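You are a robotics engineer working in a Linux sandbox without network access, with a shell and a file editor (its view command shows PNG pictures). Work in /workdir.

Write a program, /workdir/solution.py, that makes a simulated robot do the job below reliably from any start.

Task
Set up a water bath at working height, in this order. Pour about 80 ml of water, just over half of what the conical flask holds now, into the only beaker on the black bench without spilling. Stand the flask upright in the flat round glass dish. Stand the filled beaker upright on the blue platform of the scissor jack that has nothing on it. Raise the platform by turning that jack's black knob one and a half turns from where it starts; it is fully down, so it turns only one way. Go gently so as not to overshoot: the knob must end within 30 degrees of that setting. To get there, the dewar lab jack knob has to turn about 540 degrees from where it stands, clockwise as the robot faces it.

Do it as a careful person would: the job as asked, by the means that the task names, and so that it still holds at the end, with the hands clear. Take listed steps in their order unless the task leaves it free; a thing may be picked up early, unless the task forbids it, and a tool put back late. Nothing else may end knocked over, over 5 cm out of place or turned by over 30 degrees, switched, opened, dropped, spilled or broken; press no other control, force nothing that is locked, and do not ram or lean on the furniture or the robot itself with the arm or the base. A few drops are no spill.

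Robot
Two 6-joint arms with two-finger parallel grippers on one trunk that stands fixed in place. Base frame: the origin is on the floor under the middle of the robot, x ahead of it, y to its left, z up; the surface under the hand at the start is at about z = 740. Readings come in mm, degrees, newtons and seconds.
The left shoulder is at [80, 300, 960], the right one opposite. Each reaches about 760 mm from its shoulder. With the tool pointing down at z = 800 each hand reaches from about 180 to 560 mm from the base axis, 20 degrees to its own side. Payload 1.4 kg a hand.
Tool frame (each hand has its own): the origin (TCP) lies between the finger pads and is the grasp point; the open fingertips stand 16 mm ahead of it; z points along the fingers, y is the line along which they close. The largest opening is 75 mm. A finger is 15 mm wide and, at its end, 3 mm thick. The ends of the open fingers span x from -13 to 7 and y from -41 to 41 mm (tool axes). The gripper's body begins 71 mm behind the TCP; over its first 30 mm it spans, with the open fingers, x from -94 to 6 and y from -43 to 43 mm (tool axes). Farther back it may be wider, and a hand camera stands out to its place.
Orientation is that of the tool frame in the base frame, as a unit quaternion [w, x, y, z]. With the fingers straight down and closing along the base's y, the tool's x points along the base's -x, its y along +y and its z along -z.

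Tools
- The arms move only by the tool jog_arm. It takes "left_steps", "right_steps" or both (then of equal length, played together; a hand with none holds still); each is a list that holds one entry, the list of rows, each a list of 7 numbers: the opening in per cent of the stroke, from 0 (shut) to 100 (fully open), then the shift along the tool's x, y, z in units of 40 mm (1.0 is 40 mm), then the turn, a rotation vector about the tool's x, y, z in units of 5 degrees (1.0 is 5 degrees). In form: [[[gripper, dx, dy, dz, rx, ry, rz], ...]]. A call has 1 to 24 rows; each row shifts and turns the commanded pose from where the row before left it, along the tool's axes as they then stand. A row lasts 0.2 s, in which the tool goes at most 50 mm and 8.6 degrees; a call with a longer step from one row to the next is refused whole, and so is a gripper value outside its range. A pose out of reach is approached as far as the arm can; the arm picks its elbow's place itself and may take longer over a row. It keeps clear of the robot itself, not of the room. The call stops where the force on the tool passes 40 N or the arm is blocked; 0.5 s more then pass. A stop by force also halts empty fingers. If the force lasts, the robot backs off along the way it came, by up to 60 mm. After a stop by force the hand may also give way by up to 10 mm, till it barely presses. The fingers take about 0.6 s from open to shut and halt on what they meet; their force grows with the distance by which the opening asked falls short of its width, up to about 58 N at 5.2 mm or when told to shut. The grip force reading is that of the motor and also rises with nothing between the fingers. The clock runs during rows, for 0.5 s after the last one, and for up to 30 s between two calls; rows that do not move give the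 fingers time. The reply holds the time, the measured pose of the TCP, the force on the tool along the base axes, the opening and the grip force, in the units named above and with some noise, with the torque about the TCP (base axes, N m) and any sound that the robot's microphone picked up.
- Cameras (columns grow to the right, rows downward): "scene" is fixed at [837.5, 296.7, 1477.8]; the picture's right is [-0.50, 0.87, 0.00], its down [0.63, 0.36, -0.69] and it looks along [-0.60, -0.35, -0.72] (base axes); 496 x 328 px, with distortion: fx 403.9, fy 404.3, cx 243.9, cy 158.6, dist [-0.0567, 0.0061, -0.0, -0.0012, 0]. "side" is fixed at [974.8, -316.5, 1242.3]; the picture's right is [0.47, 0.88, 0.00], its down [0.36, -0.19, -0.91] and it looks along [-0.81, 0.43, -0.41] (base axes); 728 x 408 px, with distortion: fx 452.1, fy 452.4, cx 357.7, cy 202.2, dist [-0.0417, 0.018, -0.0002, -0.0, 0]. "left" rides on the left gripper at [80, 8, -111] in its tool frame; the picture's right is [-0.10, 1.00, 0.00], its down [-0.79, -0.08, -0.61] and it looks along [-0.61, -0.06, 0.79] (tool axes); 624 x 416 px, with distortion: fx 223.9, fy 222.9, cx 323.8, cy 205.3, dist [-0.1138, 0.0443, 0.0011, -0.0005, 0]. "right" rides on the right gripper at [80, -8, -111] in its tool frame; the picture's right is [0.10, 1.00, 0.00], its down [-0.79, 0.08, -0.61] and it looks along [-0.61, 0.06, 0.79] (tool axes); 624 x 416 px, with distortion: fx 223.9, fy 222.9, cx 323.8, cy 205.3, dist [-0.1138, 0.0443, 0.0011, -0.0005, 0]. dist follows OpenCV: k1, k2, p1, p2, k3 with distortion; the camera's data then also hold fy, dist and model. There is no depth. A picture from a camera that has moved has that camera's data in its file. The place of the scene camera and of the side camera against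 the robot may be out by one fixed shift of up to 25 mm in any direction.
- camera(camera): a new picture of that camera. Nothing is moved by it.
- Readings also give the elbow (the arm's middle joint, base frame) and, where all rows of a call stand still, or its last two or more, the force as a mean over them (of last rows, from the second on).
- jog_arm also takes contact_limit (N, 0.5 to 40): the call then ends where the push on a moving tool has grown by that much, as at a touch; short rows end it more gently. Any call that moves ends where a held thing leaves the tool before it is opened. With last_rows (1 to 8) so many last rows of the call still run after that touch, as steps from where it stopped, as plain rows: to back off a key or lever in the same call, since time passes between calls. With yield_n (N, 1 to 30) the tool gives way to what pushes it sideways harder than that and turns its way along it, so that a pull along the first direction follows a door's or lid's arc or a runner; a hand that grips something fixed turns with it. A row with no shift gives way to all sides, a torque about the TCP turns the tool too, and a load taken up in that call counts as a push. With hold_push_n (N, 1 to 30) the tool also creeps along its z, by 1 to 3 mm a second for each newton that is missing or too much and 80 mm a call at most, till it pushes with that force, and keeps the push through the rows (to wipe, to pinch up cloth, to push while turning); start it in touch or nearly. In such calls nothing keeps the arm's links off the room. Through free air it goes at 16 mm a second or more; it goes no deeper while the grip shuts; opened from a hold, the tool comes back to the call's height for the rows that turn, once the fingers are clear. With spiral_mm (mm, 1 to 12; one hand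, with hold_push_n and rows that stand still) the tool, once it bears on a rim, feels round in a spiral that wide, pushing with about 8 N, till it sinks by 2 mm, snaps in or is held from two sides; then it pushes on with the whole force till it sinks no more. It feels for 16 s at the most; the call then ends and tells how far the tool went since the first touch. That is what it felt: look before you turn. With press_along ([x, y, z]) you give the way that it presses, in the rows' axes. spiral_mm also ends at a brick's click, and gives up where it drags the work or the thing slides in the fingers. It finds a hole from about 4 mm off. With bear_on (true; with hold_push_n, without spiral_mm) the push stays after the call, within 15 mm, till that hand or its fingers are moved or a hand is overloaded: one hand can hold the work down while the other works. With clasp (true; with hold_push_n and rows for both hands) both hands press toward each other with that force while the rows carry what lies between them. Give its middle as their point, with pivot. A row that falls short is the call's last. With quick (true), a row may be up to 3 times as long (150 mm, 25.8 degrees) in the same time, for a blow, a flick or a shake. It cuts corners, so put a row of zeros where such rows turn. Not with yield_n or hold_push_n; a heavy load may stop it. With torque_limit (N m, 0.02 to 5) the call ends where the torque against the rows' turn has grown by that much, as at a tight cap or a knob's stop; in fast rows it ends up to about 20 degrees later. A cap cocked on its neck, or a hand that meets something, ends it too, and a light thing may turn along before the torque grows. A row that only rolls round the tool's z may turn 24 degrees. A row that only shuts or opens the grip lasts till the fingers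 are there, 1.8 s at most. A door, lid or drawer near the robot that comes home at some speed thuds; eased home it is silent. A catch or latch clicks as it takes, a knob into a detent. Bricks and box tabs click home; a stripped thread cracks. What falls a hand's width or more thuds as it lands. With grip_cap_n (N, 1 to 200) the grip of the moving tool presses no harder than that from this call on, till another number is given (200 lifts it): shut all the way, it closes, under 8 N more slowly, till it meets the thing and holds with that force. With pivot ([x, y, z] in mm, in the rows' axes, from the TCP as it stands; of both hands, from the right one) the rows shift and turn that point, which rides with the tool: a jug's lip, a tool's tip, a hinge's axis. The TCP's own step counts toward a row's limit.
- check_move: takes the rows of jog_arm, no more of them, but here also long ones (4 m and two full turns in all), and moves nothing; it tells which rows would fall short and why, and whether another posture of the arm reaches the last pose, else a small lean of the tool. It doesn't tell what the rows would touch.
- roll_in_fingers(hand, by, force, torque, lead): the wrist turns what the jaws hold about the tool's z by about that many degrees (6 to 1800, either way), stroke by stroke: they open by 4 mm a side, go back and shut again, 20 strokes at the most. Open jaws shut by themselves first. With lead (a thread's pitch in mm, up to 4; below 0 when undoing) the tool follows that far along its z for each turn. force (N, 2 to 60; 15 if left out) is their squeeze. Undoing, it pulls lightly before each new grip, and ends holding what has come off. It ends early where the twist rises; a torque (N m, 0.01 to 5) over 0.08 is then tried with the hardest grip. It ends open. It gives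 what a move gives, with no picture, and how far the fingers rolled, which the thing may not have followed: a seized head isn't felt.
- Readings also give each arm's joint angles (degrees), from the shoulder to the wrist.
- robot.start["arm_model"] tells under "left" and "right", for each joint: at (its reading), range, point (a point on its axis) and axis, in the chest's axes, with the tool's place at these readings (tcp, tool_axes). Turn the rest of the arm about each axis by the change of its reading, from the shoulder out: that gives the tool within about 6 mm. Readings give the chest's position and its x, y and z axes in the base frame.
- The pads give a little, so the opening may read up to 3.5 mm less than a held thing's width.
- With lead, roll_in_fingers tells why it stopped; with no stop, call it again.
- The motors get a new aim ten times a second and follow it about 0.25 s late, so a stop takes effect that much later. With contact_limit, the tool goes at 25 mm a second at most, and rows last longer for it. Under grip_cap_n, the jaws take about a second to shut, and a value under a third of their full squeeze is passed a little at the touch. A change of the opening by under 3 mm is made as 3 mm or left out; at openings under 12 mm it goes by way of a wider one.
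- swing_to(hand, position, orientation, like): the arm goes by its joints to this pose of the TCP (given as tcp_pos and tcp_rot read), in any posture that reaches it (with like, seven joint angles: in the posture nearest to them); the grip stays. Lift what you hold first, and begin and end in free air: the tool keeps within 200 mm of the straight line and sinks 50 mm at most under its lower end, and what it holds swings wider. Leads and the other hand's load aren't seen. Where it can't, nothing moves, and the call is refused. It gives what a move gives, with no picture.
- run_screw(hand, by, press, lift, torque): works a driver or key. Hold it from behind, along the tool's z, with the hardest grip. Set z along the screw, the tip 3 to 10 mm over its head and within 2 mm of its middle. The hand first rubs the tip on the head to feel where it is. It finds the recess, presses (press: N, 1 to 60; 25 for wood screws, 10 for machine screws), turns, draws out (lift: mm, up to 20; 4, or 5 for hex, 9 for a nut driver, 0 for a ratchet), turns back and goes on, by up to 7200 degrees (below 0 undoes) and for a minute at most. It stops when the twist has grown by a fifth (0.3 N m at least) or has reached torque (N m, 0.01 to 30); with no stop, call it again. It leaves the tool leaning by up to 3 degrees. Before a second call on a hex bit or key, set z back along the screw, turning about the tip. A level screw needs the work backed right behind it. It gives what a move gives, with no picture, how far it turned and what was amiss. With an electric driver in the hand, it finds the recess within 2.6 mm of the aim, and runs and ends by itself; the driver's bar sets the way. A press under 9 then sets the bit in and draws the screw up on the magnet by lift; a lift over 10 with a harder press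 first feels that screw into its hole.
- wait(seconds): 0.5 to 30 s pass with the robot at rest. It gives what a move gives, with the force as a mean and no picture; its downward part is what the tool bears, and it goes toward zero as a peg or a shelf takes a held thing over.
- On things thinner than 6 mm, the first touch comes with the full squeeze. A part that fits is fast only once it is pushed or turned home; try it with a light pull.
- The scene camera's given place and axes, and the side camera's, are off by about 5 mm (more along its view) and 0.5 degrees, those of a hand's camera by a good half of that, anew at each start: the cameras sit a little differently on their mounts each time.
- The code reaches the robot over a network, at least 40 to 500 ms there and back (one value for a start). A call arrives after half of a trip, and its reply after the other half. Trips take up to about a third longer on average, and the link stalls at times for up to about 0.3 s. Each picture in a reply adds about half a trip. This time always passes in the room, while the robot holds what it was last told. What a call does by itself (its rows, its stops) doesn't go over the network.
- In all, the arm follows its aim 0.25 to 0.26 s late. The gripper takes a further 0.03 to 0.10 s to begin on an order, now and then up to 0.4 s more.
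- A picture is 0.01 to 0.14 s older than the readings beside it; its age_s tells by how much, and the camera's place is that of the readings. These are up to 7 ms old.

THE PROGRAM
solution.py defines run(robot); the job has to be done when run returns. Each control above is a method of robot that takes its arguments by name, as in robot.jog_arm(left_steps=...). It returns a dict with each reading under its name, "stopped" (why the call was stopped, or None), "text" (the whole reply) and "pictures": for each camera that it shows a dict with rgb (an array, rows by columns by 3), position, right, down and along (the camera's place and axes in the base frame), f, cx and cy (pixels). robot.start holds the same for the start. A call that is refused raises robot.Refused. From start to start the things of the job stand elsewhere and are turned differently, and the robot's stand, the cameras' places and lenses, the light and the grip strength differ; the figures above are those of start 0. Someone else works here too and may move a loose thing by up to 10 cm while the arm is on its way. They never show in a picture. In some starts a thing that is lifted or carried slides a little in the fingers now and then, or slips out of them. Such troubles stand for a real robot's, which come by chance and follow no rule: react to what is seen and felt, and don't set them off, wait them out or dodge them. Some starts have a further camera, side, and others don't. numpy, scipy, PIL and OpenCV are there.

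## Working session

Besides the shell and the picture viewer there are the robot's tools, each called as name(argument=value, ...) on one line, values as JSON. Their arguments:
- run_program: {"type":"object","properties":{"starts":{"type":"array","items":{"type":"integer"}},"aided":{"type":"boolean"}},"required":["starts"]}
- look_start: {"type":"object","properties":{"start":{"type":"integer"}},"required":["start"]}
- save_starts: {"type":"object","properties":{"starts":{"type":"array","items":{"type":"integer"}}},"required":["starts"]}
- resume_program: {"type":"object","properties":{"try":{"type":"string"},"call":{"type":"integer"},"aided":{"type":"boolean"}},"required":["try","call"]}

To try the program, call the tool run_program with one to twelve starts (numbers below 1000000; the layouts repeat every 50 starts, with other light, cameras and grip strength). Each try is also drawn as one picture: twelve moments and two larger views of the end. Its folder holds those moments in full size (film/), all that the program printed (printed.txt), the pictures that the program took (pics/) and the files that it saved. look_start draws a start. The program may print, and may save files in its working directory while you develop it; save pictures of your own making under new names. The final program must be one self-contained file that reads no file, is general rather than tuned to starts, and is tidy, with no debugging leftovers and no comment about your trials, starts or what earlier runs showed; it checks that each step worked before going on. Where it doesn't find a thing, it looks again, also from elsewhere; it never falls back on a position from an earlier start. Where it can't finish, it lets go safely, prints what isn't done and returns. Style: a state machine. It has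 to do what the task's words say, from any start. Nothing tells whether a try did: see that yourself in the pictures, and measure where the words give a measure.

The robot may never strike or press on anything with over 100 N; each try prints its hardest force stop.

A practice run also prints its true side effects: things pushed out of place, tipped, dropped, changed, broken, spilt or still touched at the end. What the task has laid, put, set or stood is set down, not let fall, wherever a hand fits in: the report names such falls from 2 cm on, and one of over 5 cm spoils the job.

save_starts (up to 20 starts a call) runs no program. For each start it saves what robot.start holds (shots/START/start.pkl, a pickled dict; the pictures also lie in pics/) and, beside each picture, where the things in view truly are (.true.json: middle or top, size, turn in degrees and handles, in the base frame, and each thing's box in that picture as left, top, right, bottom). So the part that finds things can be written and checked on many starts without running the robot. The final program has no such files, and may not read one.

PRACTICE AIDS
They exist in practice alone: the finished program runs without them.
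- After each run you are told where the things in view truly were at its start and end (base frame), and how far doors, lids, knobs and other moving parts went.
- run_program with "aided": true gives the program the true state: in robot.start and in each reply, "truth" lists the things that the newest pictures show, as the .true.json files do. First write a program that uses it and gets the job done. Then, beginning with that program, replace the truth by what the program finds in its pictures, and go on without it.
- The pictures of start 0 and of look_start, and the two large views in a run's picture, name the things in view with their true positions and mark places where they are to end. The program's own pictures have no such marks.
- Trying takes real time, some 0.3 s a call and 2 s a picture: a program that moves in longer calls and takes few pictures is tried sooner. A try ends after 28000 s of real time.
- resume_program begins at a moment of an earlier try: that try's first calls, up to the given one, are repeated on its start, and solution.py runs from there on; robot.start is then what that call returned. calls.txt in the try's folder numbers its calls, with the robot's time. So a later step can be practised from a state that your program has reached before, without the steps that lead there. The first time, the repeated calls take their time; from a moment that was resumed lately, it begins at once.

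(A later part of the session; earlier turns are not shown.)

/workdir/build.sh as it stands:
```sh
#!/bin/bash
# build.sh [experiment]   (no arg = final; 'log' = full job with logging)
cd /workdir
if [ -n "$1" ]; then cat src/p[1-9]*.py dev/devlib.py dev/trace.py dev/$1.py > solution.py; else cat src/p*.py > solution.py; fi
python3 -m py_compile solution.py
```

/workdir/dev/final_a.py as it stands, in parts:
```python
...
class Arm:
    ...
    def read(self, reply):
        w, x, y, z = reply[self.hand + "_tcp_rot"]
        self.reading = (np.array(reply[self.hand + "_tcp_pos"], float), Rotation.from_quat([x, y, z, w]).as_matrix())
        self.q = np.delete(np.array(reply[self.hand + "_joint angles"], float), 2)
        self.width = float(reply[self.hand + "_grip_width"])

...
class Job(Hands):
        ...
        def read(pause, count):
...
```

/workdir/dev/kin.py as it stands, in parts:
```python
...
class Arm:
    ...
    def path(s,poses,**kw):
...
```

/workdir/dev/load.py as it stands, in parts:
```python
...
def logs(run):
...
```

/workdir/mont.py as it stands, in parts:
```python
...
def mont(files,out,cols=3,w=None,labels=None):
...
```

View /workdir/runs/058_start239/film.png

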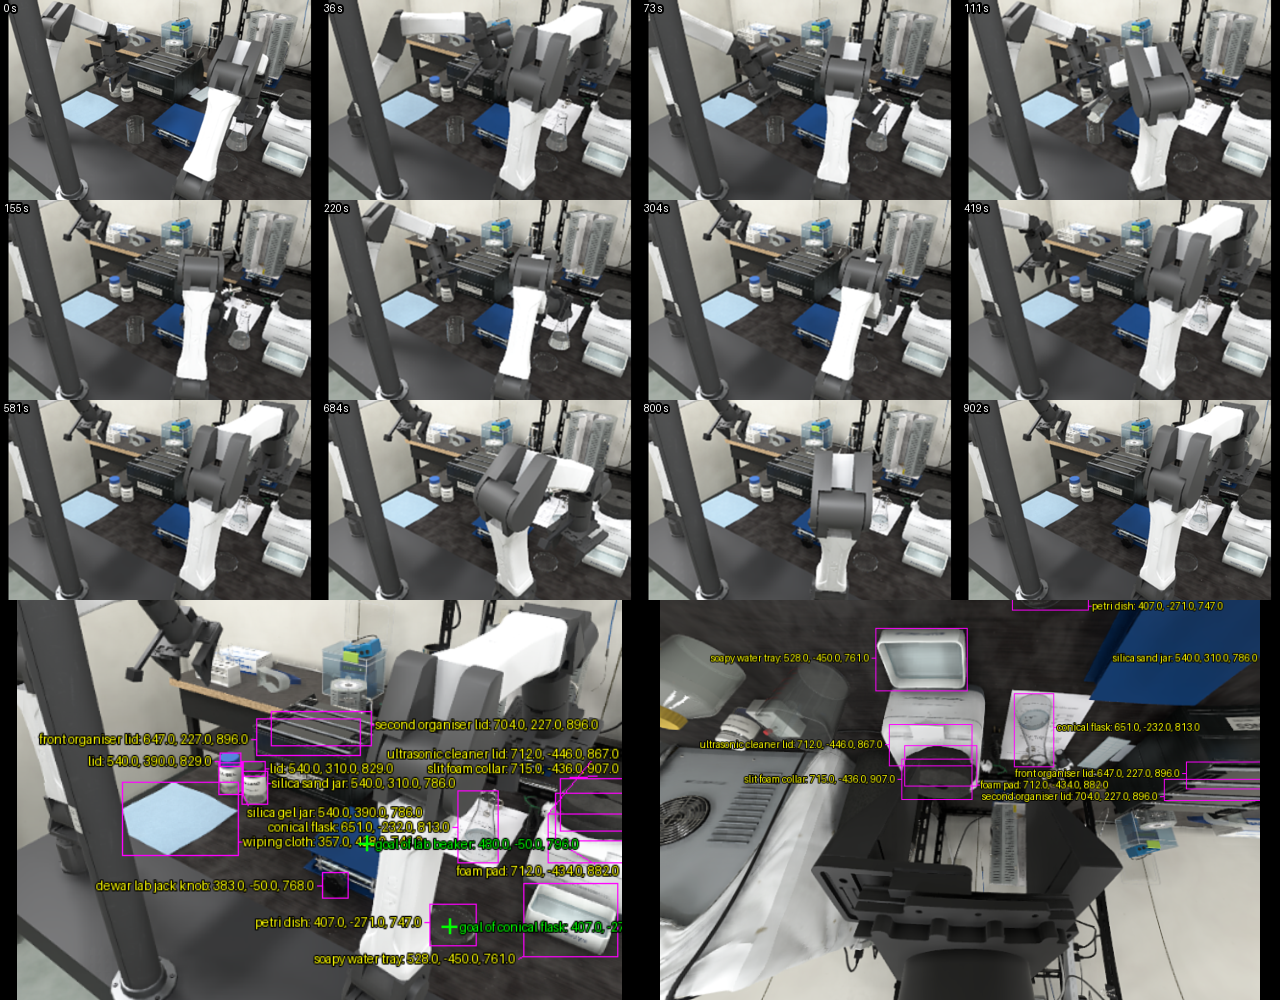

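```bash
cd /workdir; wc -l runs/058_start239/calls.txt; head -c 1500 runs/058_start239/calls.txt; grep -n -i -E "block|stop|thud" runs/058_start239/calls.txt | head; ls runs/058_start239/pics | head -80 | tr '\n' ' '; ls runs/058_start239/film
```

```text
573 runs/058_start239/calls.txt
1 1.0 s jog_arm
2 3.0 s jog_arm
3 3.9 s swing_to
4 4.9 s jog_arm
5 7.0 s jog_arm
6 7.8 s swing_to
7 10.3 s jog_arm
8 11.3 s jog_arm
9 11.4 s camera
10 13.7 s jog_arm
11 14.8 s jog_arm
12 14.9 s camera
13 18.0 s jog_arm
14 19.0 s jog_arm
15 19.2 s camera
16 23.1 s jog_arm
17 26.2 s jog_arm
18 27.2 s jog_arm
19 27.3 s camera
20 30.2 s jog_arm
21 31.2 s jog_arm
22 31.3 s camera
23 35.4 s jog_arm
24 36.4 s jog_arm
25 36.6 s camera
26 39.6 s jog_arm
27 40.6 s jog_arm
28 40.7 s camera
29 42.9 s jog_arm
30 44.0 s jog_arm
31 44.1 s camera
32 45.9 s jog_arm
33 47.0 s jog_arm
34 47.2 s camera
35 49.8 s jog_arm
36 51.6 s jog_arm
37 52.7 s jog_arm
38 52.8 s camera
39 55.0 s jog_arm
40 56.0 s jog_arm
41 56.2 s camera
42 58.0 s jog_arm
43 59.0 s jog_arm
44 59.1 s camera
45 61.4 s jog_arm
46 68.0 s jog_arm
47 69.0 s jog_arm
48 69.1 s camera
49 70.5 s jog_arm
50 73.0 s jog_arm
51 74.0 s jog_arm
52 74.2 s camera
53 76.3 s jog_arm
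54 77.3 s jog_arm
55 77.4 s camera
56 80.1 s jog_arm
57 81.1 s jog_arm
58 82.1 s jog_arm
59 84.6 s jog_arm
60 85.6 s jog_arm
61 86.7 s jog_arm
62 88.1 s jog_arm
63 89.8 s jog_arm
64 91.8 s jog_arm
65 92.8 s jog_arm
66 92.9 s camera
67 96.5 s jog_arm
68 98.1 s jog_arm
69 99.4 s jog_arm
70 100.7 s jog_arm
71 101.9 s jog_arm
72 103.1 s jog_arm
73 104.4 s jog_arm
74 105.6 s jog_arm
75 106.9 s jog_arm
76 108.1 s jog_arm
77 109.3 s jog_arm
78 110.6 s jog_arm
79 111.8 s jog_arm
80 113.1 s jog_arm
81 114.8 s jog_arm
82 115.8 s jog_arm
83 116.9 s jog_arm
84 117.7 s swing_to
8000_left.json 000_left.png 000_right.json 000_right.png 000_scene.json 000_scene.png 000_side.json 000_side.png 010_right.json 010_right.png 014_right.json 014_right.png 018_right.json 018_right.png 023_left.json 023_left.png 027_left.json 027_left.png 031_left.json 031_left.png 034_left.json 034_left.png 038_left.json 038_left.png 041_left.json 041_left.png 046_right.json 046_right.png 050_right.json 050_right.png 053_right.json 053_right.png 059_left.json 059_left.png 064_right.json 064_right.png 067_right.json 067_right.png 081_right.json 081_right.png 121_right.json 121_right.png 137_right.json 137_right.png 141_left.json 141_left.png 144_left.json 144_left.png 147_left.json 147_left.png 152_right.json 152_right.png 155_right.json 155_right.png 159_right.json 159_right.png 164_left.json 164_left.png 168_right.json 168_right.png 171_right.json 171_right.png 180_right.json 180_right.png 220_right.json 220_right.png 235_right.json 235_right.png 252_right.json 252_right.png 255_left.json 255_left.png 258_left.json 258_left.png 262_left.json 262_left.png 266_right.json 266_right.png 269_right.json 269_right.png 00_0s.png
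01_36s.png
02_73s.png
03_111s.png
04_155s.png
05_220s.png
06_304s.png
07_419s.png
08_581s.png
09_684s.png
10_800s.png
11_902s.png
```

```bash
cd /workdir && sed -n 78,215p runs/058_start239/calls.txt | awk '{printf "%s:%s%s ", $1,$2,substr($4,1,3)}'; echo; cat dev/trace.py; cat dev/log.py; cat mont.py | head -30; python3 -c "
from PIL import Image
for n in ('03_111s','04_155s','05_220s'):
    print(Image.open('runs/058_start239/film/%s.png'%n).size)"
```

```text
78:110.6jog 79:111.8jog 80:113.1jog 81:114.8jog 82:115.8jog 83:116.9jog 84:117.7swi 85:119.1jog 86:120.3jog 87:121.7jog 88:123.1jog 89:124.4jog 90:125.6jog 91:126.8jog 92:128.1jog 93:129.3jog 94:130.8jog 95:132.0jog 96:133.3jog 97:134.5jog 98:135.7jog 99:136.8jog 100:136.9cam 101:138.6jog 102:139.7jog 103:141.9jog 104:142.9jog 105:144.0jog 106:145.6jog 107:146.8jog 108:150.1jog 109:154.8jog 110:158.0jog 111:160.9jog 112:161.9jog 113:162.0cam 114:164.8jog 115:165.8jog 116:166.0cam 117:168.2jog 118:169.2jog 119:169.4cam 120:171.2jog 121:172.2jog 122:172.4cam 123:175.0jog 124:177.7jog 125:178.7jog 126:178.8cam 127:181.3jog 128:182.3jog 129:182.4cam 130:184.3jog 131:185.3jog 132:185.5cam 133:187.9jog 134:194.5jog 135:195.5jog 136:195.6cam 137:197.1jog 138:199.6jog 139:200.6jog 140:200.8cam 141:203.0jog 142:204.0jog 143:204.1cam 144:206.8jog 145:207.9jog 146:210.1jog 147:211.6jog 148:213.2jog 149:215.2jog 150:216.3jog 151:216.4cam 152:219.8jog 153:221.5jog 154:222.7jog 155:224.0jog 156:225.2jog 157:226.4jog 158:227.7jog 159:228.9jog 160:230.2jog 161:231.4jog 162:232.7jog 163:233.9jog 164:235.1jog 165:236.4jog 166:237.6jog 167:239.4jog 168:240.4jog 169:241.4jog 170:242.3swi 171:243.7jog 172:244.9jog 173:246.2jog 174:247.5jog 175:248.7jog 176:249.9jog 177:251.2jog 178:252.4jog 179:253.7jog 180:254.9jog 181:256.1jog 182:257.5jog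 183:258.7jog 184:260.0jog 185:260.9jog 186:261.9jog 187:262.0cam 188:263.8jog 189:264.8jog 190:265.9jog 191:266.9jog 192:268.9jog 193:270.0jog 194:272.2jog 195:273.6jog 196:274.8jog 197:276.1jog 198:277.3jog 199:278.6jog 200:279.6jog 201:279.7cam 202:281.4jog 203:282.5jog 204:283.5jog 205:284.6jog 206:286.6jog 207:287.6jog 208:293.1jog 209:294.5jog 210:295.7jog 211:299.0jog 212:303.6jog 213:307.1jog 214:310.0jog 215:311.0jog 
import traceback,functools
TRACE=[];JOB=[None]
def tr(*a): TRACE.append('  '*TAG[0].count('/')+'%.0f '%LAST[0].get('time_s',0)+' '.join(map(str,a)))
def tv(name,key):
    for r in [LAST[0]]+QLOG[::-1][:30]:
        for t in r.get('truth') or []:
            if t['name']==name: return t.get(key)
def traced(cls,name,show=True):
    f=getattr(cls,name)
    @functools.wraps(f)
    def g(self,*a,**k):
        old=TAG[0];TAG[0]=(old+'/' if old else '')+name
        try:
            r=f(self,*a,**k)
            if show: tr(name,[getattr(x,'name',x) for x in a if isinstance(x,(str,Glass,int))],'->',getattr(r,'__name__',r if not isinstance(r,View) else ''),note(self,name))
            return r
        except Exception as e:
            tr(name,'!!',repr(e));raise
        finally: TAG[0]=old
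    setattr(cls,name,g)
def note(job,name):
    if name=='read_knob': return 'KNOB sum %.1f truth %s'%(job.turned,tv('dewar lab jack knob','now'))
    if name=='survey': return {k.name:v.round(1).tolist() for k,v in job.places.items()}
    if name=='let_go': return [(n[:7],tv(n,'centre'),tv(n,'tilt')) for k,n in NAMES]
    if name in('take','check_grip'): return [(a.width,round(dip_of(a.grasp),1)) for a in job.arms.values() if a.thing]
    return ''
for n in 'prepare survey locate spot arrange pour fill put_flask_back stand_flask check_flask stand_beaker turn_knob take stand let_go read_knob plan_strokes check_grip recover free_hand withdraw seat_flask aim_at_dish touch_down lower check_beaker'.split(): traced(Job,n)
for n in 'find_jack plan_pour plan_watch carry stroke close_in tip_to'.split(): traced(Job,n,False)
_ml=LevelGauge.millilitres
def millilitres(s,v):
    r=_ml(s,v);a=JOB[0].arms[JOB[0].pourer];tr('ML %.1f floor %.2f tilt %.1f true %s'%(r,s.floor,np.arccos(a.load_pose[1][2,2])/DEG,tv('conical flask','tilt')));return r
LevelGauge.millilitres=millilitres
_fit=fit_in_hand
def fit_in_hand(thing,view,tool,grasp,*a):
    m,g=_fit(thing,view,tool,grasp,*a);tr('FIT',thing.name,'foot shift',((g[0]-grasp[0])@grasp[1]).round(1),'ddip %.1f m %.2f'%(dip_of(g)-dip_of(grasp),m),'true tilt',tv(dict(NAMES)[thing.name],'tilt'));return m,g
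_lp=lobe_phase
def lobe_phase(*a):
    r=_lp(*a);tr('lobes %.0f m %.2f'%r);return r
_fl=Glass.fit_lean
def fl(s,*a):
    r=_fl(s,*a);tr('LEAN m %.2f'%r[0],r[1],r[2],'true',tv('conical flask','tilt'));return r
Glass.fit_lean=fl
def finish(job):
    dump(job);open('trace.txt','w').write('\n'.join(TRACE)+'\n')
def run(robot):
    job=JOB[0]=Job(Spy(robot))
    try: job.run()
    finally: finish(job)
import sys,cv2,numpy as np
def mont(files,out,cols=3,w=None,labels=None):
    ims=[cv2.imread(f) if isinstance(f,str) else f for f in files]
    if w: ims=[cv2.resize(i,(w,int(i.shape[0]*w/i.shape[1])),interpolation=cv2.INTER_AREA if w<i.shape[1] else cv2.INTER_CUBIC) for i in ims]
    H=max(i.shape[0] for i in ims);W=max(i.shape[1] for i in ims)
    rows=(len(ims)+cols-1)//cols
    M=np.zeros((rows*H,cols*W,3),np.uint8)
    for k,i in enumerate(ims):
        r,c=divmod(k,cols); M[r*H:r*H+i.shape[0],c*W:c*W+i.shape[1]]=i
        if labels: cv2.putText(M,str(labels[k]),(c*W+4,r*H+16),0,0.55,(0,255,255),2)
    cv2.imwrite(out,M)
(640, 400)
(640, 400)
(640, 400)
```

View /workdir/runs/058_start239/film/03_111s.png

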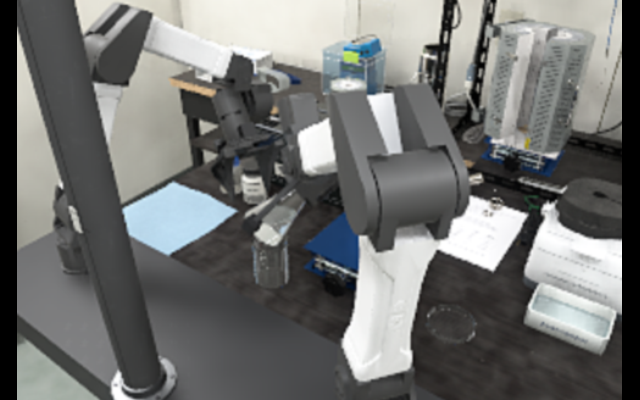

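```bash
cd /workdir && cat dev/devlib.py && cat dev/load.py && ./build.sh log
```

```text
import pickle,time
LOG=[];LAST=[{}];QLOG=[];LAST=[{}];TAG=['']
np.set_printoptions(precision=2,suppress=True,linewidth=170)
_look=Arm.glance
def look(self,*a,**k):
    v=_look(self,*a,**k);c=copy.copy(v);c.layers={};c.free=np.packbits(c.free);c.rgb=cv2.imencode('.png',c.rgb)[1];LOG.append(dict(tag=TAG[0],v=c,truth=LAST[0].get('truth'),t=LAST[0]['time_s'],pose=self.pose,width=self.width,grasp=self.grasp if self.thing else None,thing=self.thing and self.thing.name));return v
Arm.glance=look
_look2=Arm.look
def look2(self,*a,**k):
    v=_look2(self,*a,**k);l=LOG[-1];l['v'].p,l['v'].R,l['v'].slack=v.p,v.R,v.slack;l['pose']=self.pose;j=self.calibration.jack;l['jack']=j and (*j.origin[:2],j.yaw);return v
Arm.look=look2
_read0=Arm.read
def read0(self,reply):
    _read0(self,reply);self.reply=reply;self.force=np.array(reply.get(self.hand+'_mean force',reply[self.hand+'_contact_force']),float)
Arm.read=read0
_send=Arm._send
def send(self,commands,**k):
    r=_send(self,commands,**k)
    QLOG.append(dict(tag=TAG[0],hand=self.hand,cmd=inverse(self.hand,self.command),q=self.q,target=self.target,dir=self.direction,sag=self.sag,n=len(commands),force=self.force,t=self.reply['time_s'],width=self.width,truth=self.reply.get('truth'),pose=self.pose,stopped=r,grasp=self.grasp if self.thing else None,mass=self.mass,aim=self.aim,gf=self.reply.get(self.hand+'_gripper_force')));return r
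Arm._send=send
def dump(rig):
    out=[]
    for l in LOG:
        out.append({**l,'v':l['v'].__dict__})
    j=rig.jack
    pickle.dump(dict(views=out,q=QLOG,jack=(*j.origin[:2],j.yaw),errors=rig.calibration.errors),open('log.pkl','wb'))
NAMES=(('flask','conical flask'),('beaker','lab beaker'),('dish','petri dish'))
def truth(r,name): return next((t for t in r.get('truth',[]) if t['name']==name),None)
def true_jack(robot):
    J=truth(robot.start,'dewar lab jack top');return Jack(J['top'][0],J['top'][1],J['yaw']+90)
def true_places(rig,r):
    tj=true_jack(rig.robot);o={}
    for k,n in NAMES:
        t=truth(r,n)
        if t: o[k]=at_height(rig.jack.to_base(tj.to_own(np.array(t['centre'])+(2*heading(t['yaw']) if k=='beaker' else 0))),BENCH)
    return o
def tell(rig,tag,h='right'):
    a=rig.arms[h];r=a.reply;o=[]
    for t in r.get('truth',[]):
        if t['name'] in('conical flask','lab beaker','petri dish'): o.append((t['name'][:7],t['centre'],t['tilt']))
        if t['name']=='dewar lab jack knob': o.append(('knob',t['now']))
    print(tag,'t',r['time_s'],'err',a.pose[0]-a.aim[0],'dq',a.q-a.target,'w',a.width,'F',a.force,o)
class Spy:
    def __init__(s,r): s.r=r;s.start=r.start;s.Refused=r.Refused
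    def __getattr__(s,n):
        f=getattr(s.r,n)
        def g(**k):
            r=f(**k);LAST[0]={**LAST[0],**r};return r
        return g
import sys,pickle,json,glob,os,time
sys.path.insert(0,'/workdir')
from mont import mont
for f in sorted(glob.glob('/workdir/src/p*.py')): exec(compile(open(f).read(),f,'exec'))
np.set_printoptions(precision=2,suppress=True,linewidth=170)
def start_truth(s):
    T={}
    for f in glob.glob(f'/workdir/shots/{s%50}/pics/*.true.json'):
        for t in json.load(open(f))['things']: T.setdefault(t['name'],t)
    return T
def bgr(v,g=.7): return (255*(v.rgb[:,:,::-1]/255.)**g).astype(np.uint8)
def logs(run):
    if isinstance(run,int): run=os.path.basename(glob.glob(f'/workdir/runs/{run:03d}_*')[0])
    D=pickle.load(open(f'/workdir/runs/{run}/log.pkl','rb'))
    L=D if isinstance(D,list) else D['views']
    for l in L:
        v=View.__new__(View);v.__dict__.update(l['v']);l['v']=v
        if v.rgb.ndim<3: v.rgb=cv2.imdecode(v.rgb,1);v.free=np.unpackbits(v.free).reshape(v.rgb.shape[:2])>0
    if isinstance(D,list): return L
    D['jack']=Jack(*D['jack']);D['start']=int(run.split('start')[1]);return D
def tru(s,jack):
    T=start_truth(s);J=T['dewar lab jack top'];tj=Jack(J['top'][0],J['top'][1],J['yaw']+90)
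    return {k:at_height(jack.to_base(tj.to_own(np.array(T[n]['centre'])+(2*heading(T[n]['yaw']) if k=='beaker' else 0))),BENCH) for k,n in (('flask','conical flask'),('beaker','lab beaker'),('dish','petri dish'))}
def rect(v,o,ex,ey,xr,yr,sc,g=.7):
    X,Y=np.meshgrid(np.arange(*xr,1/sc),np.arange(yr[1],yr[0],-1/sc));uv=v.project(o+X[...,None]*ex+Y[...,None]*ey).astype(np.float32)
    im=cv2.remap(bgr(v,g),uv[...,0],uv[...,1],cv2.INTER_CUBIC)
    for x in range(int(np.ceil(xr[0]/10))*10,int(xr[1]),10): cv2.line(im,(int((x-xr[0])*sc),0),(int((x-xr[0])*sc),12),(0,255,0));cv2.putText(im,str(x),(int((x-xr[0])*sc)-8,24),0,.35,(0,255,0))
    for y in range(int(np.ceil(yr[0]/10))*10,int(yr[1]),10): cv2.line(im,(0,int((yr[1]-y)*sc)),(12,int((yr[1]-y)*sc)),(0,255,0));cv2.putText(im,str(y),(14,int((yr[1]-y)*sc)+4),0,.35,(0,255,0))
    return im
GL={'flask':FLASK,'beaker':BEAKER,'dish':DISH}
def tru_at(D,l):
    T=start_truth(D['start']);J=T['dewar lab jack top'];tj=Jack(J['top'][0],J['top'][1],J['yaw']+90);o=tru(D['start'],D['jack'])
    for r in D['q']:
        if r['t']>l['t']: break
        for t in r['truth'] or []:
            for k,n in (('flask','conical flask'),('beaker','lab beaker'),('dish','petri dish')):
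                if t['name']==n: o[k]=D['jack'].to_base(tj.to_own(np.array(t['centre'])+(2*heading(t['yaw']) if k=='beaker' else 0)))-UP*{'flask':72.4,'beaker':47.4,'dish':7}[k]
    return o
def draw(v,g,p,axes=np.eye(3),im=None,col=(0,255,0),sc=1):
    im=cv2.resize(bgr(v),None,fx=sc,fy=sc,interpolation=cv2.INTER_CUBIC) if im is None else im
    P,_=g.outline(((v.p-p)@axes)[None])
    for u in v.project(P[0]@axes.T+p): cv2.circle(im,tuple(((u+.5)*sc).astype(int).tolist()),1 if sc>1 else 0,col,-1)
    return im
```

run_program(starts=[239], aided=true)

```text
start 239: the program ran to its end; ended at 811 s after 568 calls; force stops 0; side effects: none; picture: runs/059_start239/film.png
truly, at the start (base frame, mm): conical flask middle [527.0, -269.0, 812.0], turned -59.0 degrees; lab beaker middle [328.0, 82.0, 787.0], turned 160.0 degrees; petri dish middle [407.0, -271.0, 747.0], turned 83.0 degrees; dewar lab jack top top [480.0, -50.0, 796.0], turned -90.0 degrees; dewar lab jack knob middle [383.0, -50.0, 768.0], turned to -0.0 degrees (shut 0.0, open 5040.0); lid middle [540.0, 310.0, 829.0], turned -90.0 degrees; lid middle [540.0, 390.0, 829.0], turned -90.0 degrees; silica sand jar middle [540.0, 310.0, 786.0], turned -90.0 degrees; wiping cloth middle [357.0, 428.0, 741.0], its own corners [[234.0, 554.0, 741.0], [230.0, 315.0, 741.0], [471.0, 308.0, 741.0], [476.0, 547.0, 741.0]], 100% lying open; silica gel jar middle [540.0, 390.0, 786.0], turned -90.0 degrees; soapy water tray middle [528.0, -450.0, 761.0], turned -90.0 degrees; front organiser lid middle [647.0, 227.0, 896.0], turned to -0.0 degrees (shut 0.0, open 100.0); dewar lab jack thrust collar middle [390.0, -50.0, 768.0], slid to -0.0 (shut -2.0, open 70.0); dewar lab jack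 upper inner arm middle [448.0, -50.0, 779.0], turned to -0.0 degrees (shut -2.0, open 62.0); dewar lab jack platform middle [480.0, -50.0, 793.0], slid to -0.0 (shut 0.0, open 126.0); dewar lab jack lower inner arm middle [436.0, -50.0, 764.0], turned to -0.0 degrees (shut -2.0, open 62.0)
truly, at the end (base frame, mm): conical flask middle [409.0, -272.0, 824.0], turned -40.0 degrees; lab beaker middle [488.0, -55.0, 857.0], turned -160.0 degrees; petri dish middle [408.0, -272.0, 747.0], turned 82.0 degrees; dewar lab jack top top [480.0, -50.0, 809.0], turned -90.0 degrees; dewar lab jack knob middle [384.0, -50.0, 775.0], turned to 537.5 degrees (shut 0.0, open 5040.0); dewar lab jack thrust collar middle [391.0, -50.0, 775.0], slid to 6.8 (shut -2.0, open 70.0); dewar lab jack upper inner arm middle [449.0, -50.0, 791.0], turned to 4.8 degrees (shut -2.0, open 62.0); dewar lab jack lower inner arm middle [437.0, -50.0, 770.0], turned to 2.4 degrees (shut -2.0, open 62.0); dewar lab jack platform middle [480.0, -50.0, 806.0], slid to 13.4 (shut 0.0, open 126.0); soapy water tray middle [528.0, -450.0, 761.0], turned -90.0 degrees; slit foam collar middle [715.0, -436.0, 907.0]; foam pad middle [712.0, -434.0, 882.0]; dewar lab jack upper outer arm middle [512.0, -50.0, 791.0], turned to 4.8 degrees (shut -2.0, open 62.0); ultrasonic cleaner lid middle [712.0, -446.0, 867.0], turned to -0.0 degrees (shut 0.0, open 100.0); dewar lab jack middle [480.0, -50.0, 748.0], turned -90.0 degrees; ultrasonic cleaner start key middle [704.0, -343.0, 815.0], slid to -0.0 (shut 0.0, open 2.0)
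truly, parts that move: dewar lab jack knob turns from 0 (shut) to 5040 (open) degrees: -0 at the start, -0 to 537.5 on the way, 537.5 at the end; front organiser lid turns from 0 (shut) to 100 (open) degrees: -0 at the start, -0 to -0 on the way, -0 at the end; dewar lab jack thrust collar slides from -2 (shut) to 70 (open) mm: -0 at the start, -0 to 6.8 on the way, 6.8 at the end; dewar lab jack upper inner arm turns from -2 (shut) to 62 (open) degrees: -0 at the start, -0 to 4.8 on the way, 4.8 at the end; dewar lab jack platform slides from 0 (shut) to 126 (open) mm: -0 at the start, -0 to 13.4 on the way, 13.4 at the end; dewar lab jack lower inner arm turns from -2 (shut) to 62 (open) degrees: -0 at the start, -0 to 2.4 on the way, 2.4 at the end; dewar lab jack upper outer arm turns from -2 (shut) to 62 (open) degrees: -0 at the start, -0 to 4.8 on the way, 4.8 at the end; dewar lab jack lower outer arm turns from -2 (shut) to 62 (open) degrees: -0 at the start, -0 to 4.8 on the way, 4.8 at the end
Trouble: not found: the flask
```

```bash
cd /workdir && head -40 runs/059_start239/trace.txt | cut -c1-220; diff <(head -90 runs/058_start239/calls.txt) <(head -90 runs/059_start239/calls.txt) | head -20; cat dev/e12.py
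```

```text
  62 survey [] -> None {'flask': [509.3, -280.6, 740.0], 'beaker': [318.6, 77.0, 740.0], 'dish': [391.1, -279.9, 740.0]}
62 prepare [] -> next_step 
    69 spot ['beaker'] -> [317.89  77.29 740.  ] 
  69 locate ['beaker', 'left'] -> [317.89  77.29 740.  ] 
69 arrange [] -> pour 
      74 spot ['flask'] -> [ 512.1  -277.85  740.  ] 
    93 FIT flask foot shift [-6.2  1.  -3. ] ddip -3.0 m 0.03 true tilt 2
    93 FIT flask foot shift [ -7.9  -1.  -34.5] ddip -3.0 m 0.20 true tilt 2
    93 check_grip ['right'] ->  [(36.7, np.float64(15.3))]
  93 take ['right', 'flask', 15] -> None [(36.7, np.float64(15.3))]
  117 FIT flask foot shift [6.1 1.  0.3] ddip 3.0 m 0.16 true tilt 46
  117 FIT flask foot shift [  0.   -1.  -31.5] ddip 0.0 m 0.34 true tilt 46
  117 check_grip ['right'] ->  [(36.2, np.float64(15.3))]
117 FIT flask foot shift [ 5.9 -1.   3.3] ddip 3.0 m 0.12 true tilt 46
117 FIT flask foot shift [6.1 1.  0.3] ddip 3.0 m 0.16 true tilt 46
117 FIT flask foot shift [58.6  1.  15.4] ddip 30.0 m 0.20 true tilt 46
  118 spot ['beaker'] -> [317.14  77.04 740.  ] 
  128 ML 0.0 floor 3.50 tilt 72.1 true 66
  132 ML 0.0 floor 3.50 tilt 73.8 true 68
  135 ML 0.0 floor 3.50 tilt 75.6 true 69
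  139 ML 0.0 floor 3.50 tilt 77.1 true 71
  143 ML 0.0 floor 3.50 tilt 79.2 true 73
  147 ML 0.0 floor 3.50 tilt 81.1 true 75
  151 ML 0.0 floor 3.50 tilt 82.7 true 76
  155 ML 0.0 floor 3.50 tilt 84.4 true 78
  159 ML 0.0 floor 3.50 tilt 86.2 true 80
  163 ML 0.0 floor 3.50 tilt 88.0 true 81
  167 ML 18.3 floor 3.50 tilt 90.2 true 83
  170 ML 29.6 floor 3.50 tilt 91.7 true 85
  174 ML 36.6 floor 3.50 tilt 92.9 true 86
  178 ML 29.6 floor 3.50 tilt 94.1 true 87
  182 ML 63.6 floor 3.50 tilt 95.4 true 89
  186 ML 70.5 floor 3.50 tilt 96.3 true 89
  186 ML 69.7 floor 3.50 tilt 96.3 true 89
  192 ML 71.4 floor 3.50 tilt 96.5 true 89
  192 ML 71.4 floor 3.50 tilt 96.5 true 89
  196 ML 76.6 floor 3.50 tilt 97.2 true 90
  196 ML 76.6 floor 3.50 tilt 97.2 true 90
  202 ML 79.3 floor 3.50 tilt 97.2 true 90
  202 ML 76.6 floor 3.50 tilt 97.2 true 90
7c7
< 7 10.3 s jog_arm
---
> 7 10.2 s jog_arm
10,16c10,16
< 10 13.7 s jog_arm
< 11 14.8 s jog_arm
< 12 14.9 s camera
< 13 18.0 s jog_arm
< 14 19.0 s jog_arm
< 15 19.2 s camera
< 16 23.1 s jog_arm
---
> 10 13.9 s jog_arm
> 11 14.9 s jog_arm
> 12 15.0 s camera
> 13 18.2 s jog_arm
> 14 19.2 s jog_arm
> 15 19.3 s camera
> 16 23.2 s jog_arm

SHUT=0
_grip=Arm.grip
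def grip(self,w): _grip(self,SHUT if w==0 else w)
Arm.grip=grip
def run(robot):
    job=JOB[0]=Job(Spy(robot))
    c=job.calibration;c.jack=Jack(*(568.3735986514076, 2.1307232141288, 0.12103116323872945));c.errors={k:np.array(v) for k,v in {'left': [-0.3235, 0.6653, 1.5447, 1.8313, 0.5306, -6.0652, 3.9743, -4.9103, 4.1766, 0.8785, -0.5128, 0.0275, 1.5242, 1.7202, -1.8928, -0.2002, 0.0726, 0.0264], 'right': [0.4328, 0.7434, 0.5951, 0.3228, 1.8538, -1.6972, -3.9908, 4.9473, 4.4297, -0.5151, -0.1048, 0.0909, -3.0711, 0.0634, -0.2944, 0.007, 0.0943, -0.023]}.items()};c.add=lambda v,s:None
    job.ceiling=None;job.poured=76;job.places={FLASK:np.array([416.,-297,751.5]),DISH:np.array([416.,-297,740]),BEAKER:np.array([364.,164.5,740])}
    a=job.arms['left']
    def B(): return [(t['centre'],t['tilt']) for t in LAST[0]['truth'] or [] if t['name']=='lab beaker']
    try:
        for x in job.arms.values(): x.regain_step()
        job.locate(BEAKER,'left');job.take('left',BEAKER,35,.166);a.grasp=nominal_grasp(BEAKER,35)
        job.bring('left',at_height(job.jack.origin,PLATE_TOP),28)
    except Trouble as e: print(str(e)[27:75])
    finally:
        a.rest();robot.wait(seconds=1);a.rest()
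        for r in QLOG[-4:]: print(round(r['t'],1),r['tag'].split('/')[-1],r['pose'][0].round(0),'w',r['width'],'gf',r['gf'],[(t['centre'],t['tilt']) for t in r['truth'] or [] if t['name']=='lab beaker'])
        finish(job)
```

```bash
cd /workdir && python3 - <<'E'
import glob,os
from mont import mont
f=sorted(glob.glob('runs/058_start239/pics/*_*.png'))
f=[x for x in f if 'scene' not in x and 'side' not in x][2:]
print([os.path.basename(x)[:-4] for x in f[:34]])
sel=f[12:18]+f[24:30]
mont(sel,'v/a.png',cols=3,w=520,labels=[os.path.basename(x)[:-4] for x in sel])
E
```

```text
['010_right', '014_right', '018_right', '023_left', '027_left', '031_left', '034_left', '038_left', '041_left', '046_right', '050_right', '053_right', '059_left', '064_right', '067_right', '081_right', '121_right', '137_right', '141_left', '144_left', '147_left', '152_right', '155_right', '159_right', '164_left', '168_right', '171_right', '180_right', '220_right', '235_right', '252_right', '255_left', '258_left', '262_left']
```

View /workdir/v/a.png

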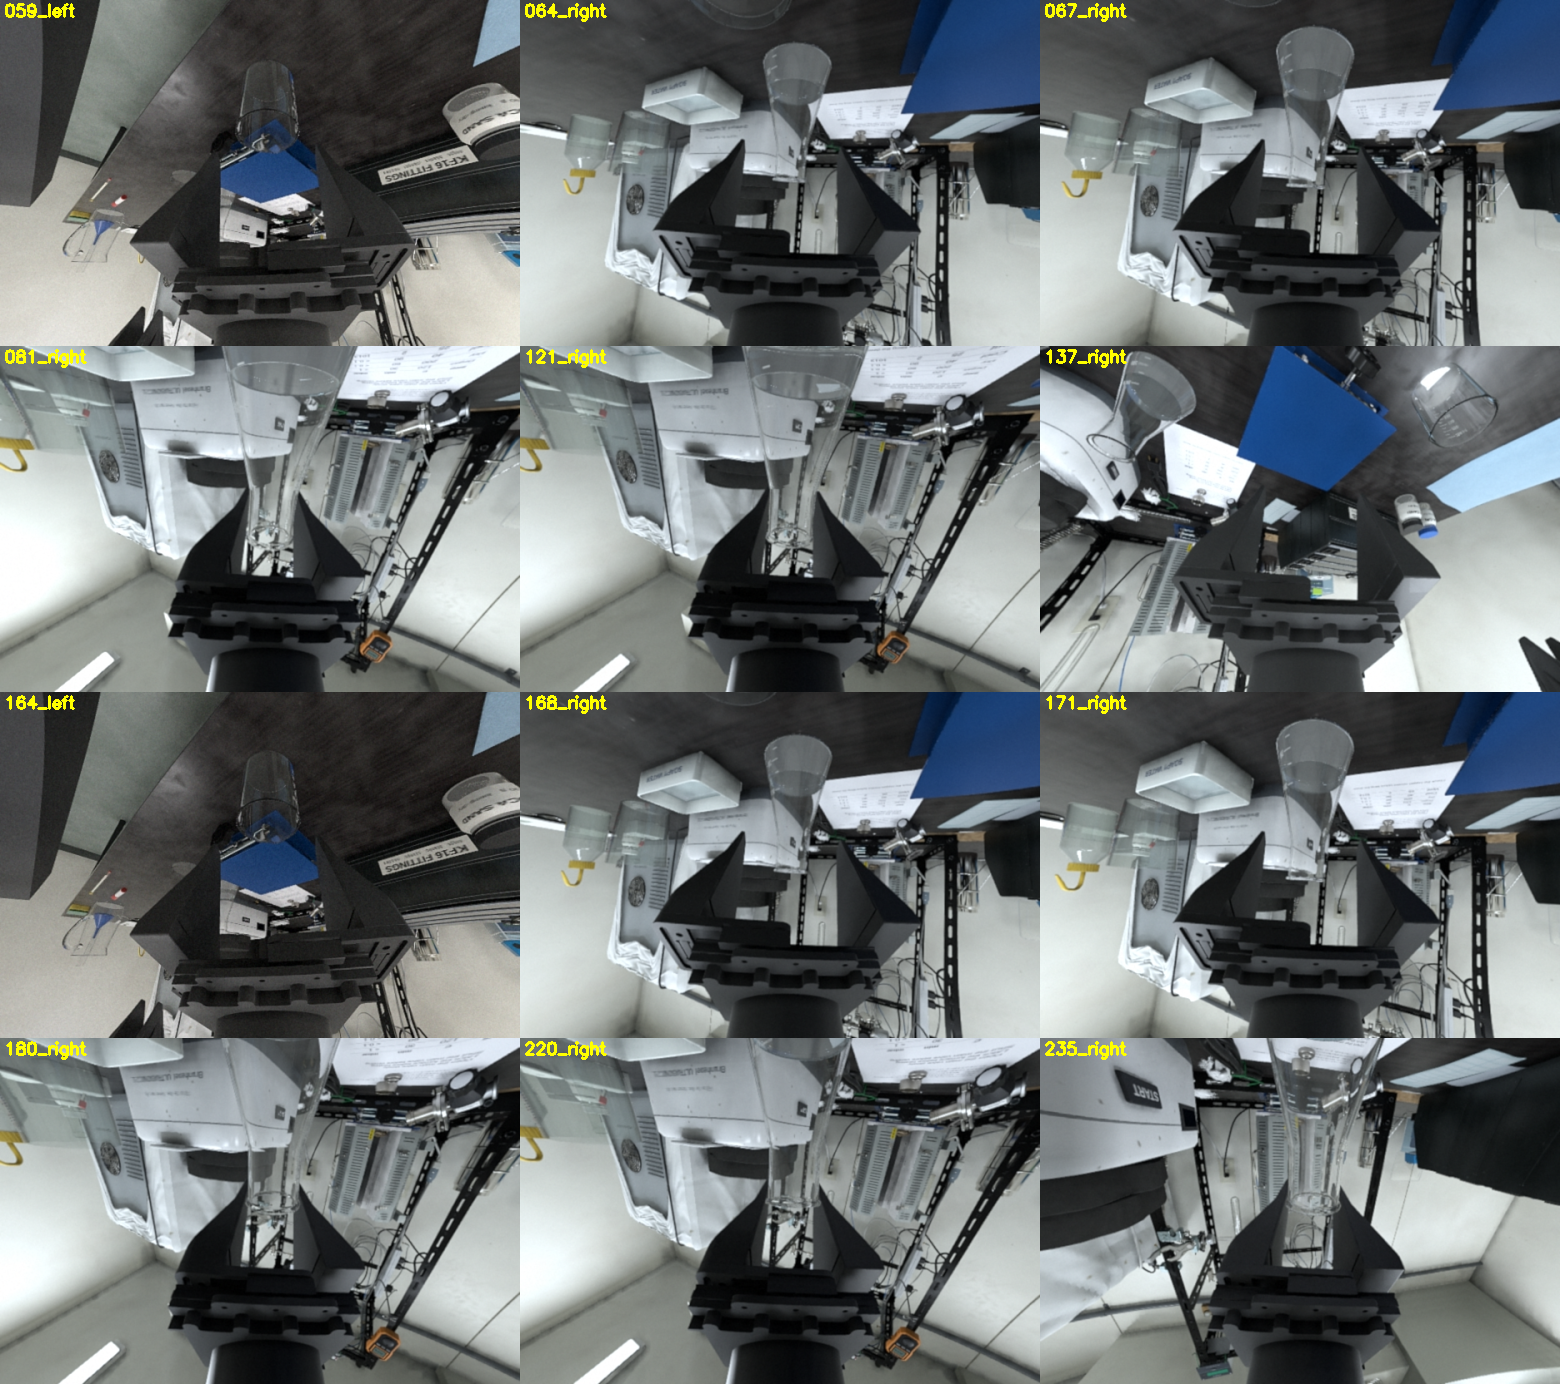

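```bash
cd /workdir && cat > dev/e14.py <<'E'

from PIL import Image
def run(robot):
    s=robot.start
    print(s['text'][:1500]);print('STOP',s['stopped'])
    print([(t['name'],t['centre'],t['tilt']) for t in s.get('truth') or [] if t['name'] in('conical flask','lab beaker')])
    for c in ('scene','side','left','right'):
        r=robot.camera(camera=c);Image.fromarray(np.asarray(r['pictures'][c]['rgb'])).save('my_%s.png'%c)
        print(c,[(t['name'],t['centre'],t['tilt']) for t in r.get('truth') or [] if t['name'] in('conical flask','lab beaker')])
E
./build.sh e14; python3 - <<'E'
exec(open('/workdir/dev/load.py').read())
D=logs('059_start239')
print(D['errors'],D['jack'].origin,D['jack'].yaw)
for r in D['q']:
    if 94<r['t']<126: print(round(r['t'],1),r['hand'][0],r['tag'].split('/')[-1],r['q'].round(1),(r['q']-r['target']).round(1),r['pose'][0].round(0),r['force'].round(0))
E
```

```text
{'left': array([ 0.59,  0.59,  0.61, -1.61, -1.05, -0.3 , -9.47, -0.65,  3.79,  0.71, -0.21, -0.12, -4.8 ,  3.51, -0.27,  0.14,  0.02, -0.18]), 'right': array([-1.06,  0.69,  0.64,  5.5 , -0.23, -2.75,  9.46,  0.65, -1.69, -0.41, -0.44, -0.19, -4.53, -0.4 , -2.31, -0.01,  0.03, -0.03])} [467.93 -59.19   0.  ] -0.9924742256414657
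96.5 l pour [  11.1   23.2   97.4   71.8   51.2 -102.2] [ 0.2 -0.1 -0.1  0.   0.3  0.3] [358. 161. 900.] [-8. -1. -1.]
98.1 r carry [ 17.6  15.2 138.6 -49.4 132.2  17.9] [-0.2 -0.4  0.3 -0.1  0.   0.6] [ 508. -278.  906.] [ 1.  0. -6.]
99.3 r carry [ 17.7   7.5 135.3 -38.3 132.2  17.9] [-0.1 -0.4  0.3 -0.1  0.   0.6] [ 508. -278.  948.] [ 1. -0. -6.]
100.6 r carry [ 18.5   1.8 131.3 -28.2 132.5  18.7] [ 0.  -0.1 -0.1  0.1  0.4  0.6] [ 505. -272.  984.] [ 4.  1. -6.]
101.8 r carry [ 23.6  -4.  134.7 -23.4 132.5  24.7] [ 0.2 -0.3 -0.2 -0.   0.4  0.4] [ 478. -239.  985.] [ 6.  2. -3.]
103.1 r carry [ 28.6  -9.8 138.  -18.1 131.8  31.3] [ 0.  -0.3  0.2 -0.3 -0.   0.4] [ 448. -210.  984.] [ 4.  2. -2.]
104.3 r carry [ 34.  -14.9 140.  -12.2 130.9  37.9] [ 0.   0.   0.  -0.6 -0.   0.2] [ 420. -181.  984.] [ 5.  2. -4.]
105.6 r carry [ 39.4 -19.  141.2  -6.6 129.3  45. ] [-0.1  0.2  0.2 -0.9  0.1  0.2] [ 391. -151.  982.] [ 3.  2. -6.]
106.9 r carry [ 44.5 -21.6 140.7  -1.2 126.1  51.8] [-0.2 -0.5  0.2 -0.  -0.2  0.1] [ 365. -119.  984.] [ 2.  1. -7.]
108.1 r carry [ 49.  -19.5 139.    0.1 122.7  57.2] [-0.   0.   0.8 -1.   0.1 -0.4] [348. -81. 980.] [-1. -3. -5.]
109.4 r carry [ 52.5 -15.5 135.1   0.9 119.   62.1] [-0.2  0.1  0.5 -0.9  0.2 -0.4] [337. -41. 981.] [-1. -4. -4.]
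110.6 r carry [ 55.6 -10.2 130.2   1.4 115.5  66.3] [-0.3  0.4 -0.  -0.6  0.1 -0.3] [328.   1. 982.] [-0. -2. -4.]
111.8 r carry [ 58.8  -5.  125.2   2.1 112.6  70.3] [-0.2  0.2  0.  -0.3  0.2 -0.1] [316.  41. 982.] [-2. -6. -5.]
113.1 r carry [ 62.1   0.6 120.    2.7 110.2  73.5] [ 0.   0.5  0.3 -0.4  0.5 -0.4] [301.  80. 979.] [-2. -8. -6.]
114.3 r carry [ 63.5   4.3 120.2  -1.  109.1  75.2] [ 0.1  0.3 -0.1  0.2  0.6 -0.2] [294.  97. 961.] [ 0. -1.  1.]
115.3 r carry [ 63.6   5.3 121.8  -3.4 109.2  75.2] [ 0.2  0.4 -0.1  0.2  0.7 -0.2] [294.  97. 950.] [-0. -1.  0.]
116.9 r check_grip [ 63.6   5.7 122.1  -0.5 109.7  73.9] [0. 0. 0. 0. 0. 0.] [290.  86. 935.] [-0.  0. -1.]
118.3 l pour [  11.2   23.3   97.2   71.8   51.1 -102.2] [ 0.3  0.  -0.3  0.   0.2  0.3] [359. 160. 900.] [-0.  0. -0.]
122.4 r tip_to [ 58.9  15.3 131.6 -29.   96.1  85.1] [ 0.5  0.9 -1.3 -2.8  0.5  1.3] [299. 110. 892.] [0. 1. 2.]
123.4 r fill [ 58.3  14.4 133.4 -27.2  95.5  84.1] [-0.1  0.   0.5 -1.  -0.1  0.3] [293.  96. 881.] [ 2.  5. -5.]
125.9 r tip_to [ 57.8  14.7 133.6 -27.7  94.1  85. ] [-0.   0.   0.3 -0.6  0.1  0.2] [293.  97. 880.] [0. 0. 0.]
```

resume_program(try="058_start239", call=81, aided=true)

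```text
start 239: the program ran to its end; ended at 116 s after 4 calls; force stops 0; side effects: flask tipped; flask is still touched; picture: runs/060_start239/film.png
truly, at the start (base frame, mm): conical flask middle [527.0, -269.0, 812.0], turned -59.0 degrees; lab beaker middle [328.0, 82.0, 787.0], turned 160.0 degrees; petri dish middle [407.0, -271.0, 747.0], turned 83.0 degrees; dewar lab jack top top [480.0, -50.0, 796.0], turned -90.0 degrees; dewar lab jack knob middle [383.0, -50.0, 768.0], turned to -0.0 degrees (shut 0.0, open 5040.0); lid middle [540.0, 310.0, 829.0], turned -90.0 degrees; lid middle [540.0, 390.0, 829.0], turned -90.0 degrees; silica sand jar middle [540.0, 310.0, 786.0], turned -90.0 degrees; wiping cloth middle [357.0, 428.0, 741.0], its own corners [[234.0, 554.0, 741.0], [230.0, 315.0, 741.0], [471.0, 308.0, 741.0], [476.0, 547.0, 741.0]], 100% lying open; silica gel jar middle [540.0, 390.0, 786.0], turned -90.0 degrees; soapy water tray middle [528.0, -450.0, 761.0], turned -90.0 degrees; front organiser lid middle [647.0, 227.0, 896.0], turned to -0.0 degrees (shut 0.0, open 100.0); dewar lab jack thrust collar middle [390.0, -50.0, 768.0], slid to -0.0 (shut -2.0, open 70.0); dewar lab jack upper inner arm middle [448.0, -50.0, 779.0], turned to -0.0 degrees (shut -2.0, open 62.0); dewar lab jack platform middle [480.0, -50.0, 793.0], slid to -0.0 (shut 0.0, open 126.0); dewar lab jack lower inner arm middle [436.0, -50.0, 764.0], turned to -0.0 degrees (shut -2.0, open 62.0)
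truly, at the end (base frame, mm): conical flask middle [276.0, 114.0, 914.0], turned -13.0 degrees; lab beaker middle [328.0, 82.0, 787.0], turned 160.0 degrees; petri dish middle [407.0, -271.0, 747.0], turned 83.0 degrees; dewar lab jack top top [480.0, -50.0, 796.0], turned -90.0 degrees; dewar lab jack knob middle [383.0, -50.0, 768.0], turned to -0.0 degrees (shut 0.0, open 5040.0); lid middle [540.0, 310.0, 829.0], turned -90.0 degrees; dewar lab jack thrust collar middle [390.0, -50.0, 768.0], slid to -0.0 (shut -2.0, open 70.0); silica sand jar middle [540.0, 310.0, 786.0], turned -90.0 degrees; dewar lab jack upper inner arm middle [448.0, -50.0, 779.0], turned to -0.0 degrees (shut -2.0, open 62.0); dewar lab jack lower inner arm middle [436.0, -50.0, 764.0], turned to -0.0 degrees (shut -2.0, open 62.0); dewar lab jack platform middle [480.0, -50.0, 793.0], slid to -0.0 (shut 0.0, open 126.0); front organiser lid middle [647.0, 227.0, 896.0], turned to -0.0 degrees (shut 0.0, open 100.0); dewar lab jack upper outer arm middle [512.0, -50.0, 779.0], turned to -0.0 degrees (shut -2.0, open 62.0); lid middle [540.0, 390.0, 829.0], turned -90.0 degrees; dewar lab jack middle [480.0, -50.0, 748.0], turned -90.0 degrees; dewar lab jack lower outer arm middle [524.0, -50.0, 764.0], turned to -0.0 degrees (shut -2.0, open 62.0)
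truly, parts that move: dewar lab jack knob turns from 0 (shut) to 5040 (open) degrees: -0 at the start, -0 to -0 on the way, -0 at the end; front organiser lid turns from 0 (shut) to 100 (open) degrees: -0 at the start, -0 to -0 on the way, -0 at the end; dewar lab jack thrust collar slides from -2 (shut) to 70 (open) mm: -0 at the start, -0 to -0 on the way, -0 at the end; dewar lab jack upper inner arm turns from -2 (shut) to 62 (open) degrees: -0 at the start, -0 to -0 on the way, -0 at the end; dewar lab jack platform slides from 0 (shut) to 126 (open) mm: -0 at the start, -0 to -0 on the way, -0 at the end; dewar lab jack lower inner arm turns from -2 (shut) to 62 (open) degrees: -0 at the start, -0 to -0 on the way, -0 at the end; dewar lab jack upper outer arm turns from -2 (shut) to 62 (open) degrees: -0 at the start, -0 to -0 on the way, -0 at the end; dewar lab jack lower outer arm turns from -2 (shut) to 62 (open) degrees: -0 at the start, -0 to -0 on the way, -0 at the end
time_s: 114.8
left_tcp_pos: [365.8, 168.2, 903.3]
left_tcp_rot: [0.165, 0.764, 0.545, -0.305]
left_contact_force: [0.0, 0.1, 0.6]
left_ft_torque: [-0.03, -0.01, -0.01]
left_grip_width: 74.9
left_gripper_force: 0.0
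left_joint angles: [11.0, 23.4, 0.0, 97.0, 72.2, 51.1, -102.5]
left_elbow: [182.1, 276.0, 1201.9]
right_tcp_pos: [284.2, 108.5, 975.5]
right_tcp_rot: [0.304, 0.16, 0.867, 0.361]
right_contact_force: [0.2, 0.0, -0.9]
right_ft_torque: [0.0, -0.13, -0.02]
right_grip_width: 36.2
right_gripper_force: 51.0
right_joint angles: [63.2, 4.5, 0.0, 121.1, 0.5, 109.6, 74.1]
right_elbow: [78.0, -264.2, 1222.9]
right joints allow a turn about the tool's z of: [40.0, -200.0]
chest position: [0.0, -0.1, 960.0]
chest axes: [[1.0, 0.0, 0.0], [0.0, 1.0, 0.0], [0.0, 0.0, 1.0]]
stops so far: 1
stopped in row 3 (right hand): the arm was blocked; the commanded pose is now the measured one
STOP stopped in row 3 (right hand): the arm was blocked; the commanded pose is now the measured one
[('conical flask', [276.0, 114.0, 914.0], 52), ('lab beaker', [328.0, 82.0, 787.0], 0)]
scene [('conical flask', [276.0, 114.0, 914.0], 52), ('lab beaker', [328.0, 82.0, 787.0], 0)]
side [('conical flask', [276.0, 114.0, 914.0], 51), ('lab beaker', [328.0, 82.0, 787.0], 0)]
left [('conical flask', [276.0, 114.0, 914.0], 51), ('lab beaker', [328.0, 82.0, 787.0], 0)]
right [('conical flask', [276.0, 114.0, 914.0], 51), ('lab beaker', [328.0, 82.0, 787.0], 0)]
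```

```bash
cd /workdir && python3 - <<'E'
from mont import mont
d='runs/060_start239/'
mont([d+'my_%s.png'%c for c in ('scene','side','left','right')],'v/a.png',cols=2,w=800,labels=['scene','side','left','right'])
E
```

```text
(no output)
```

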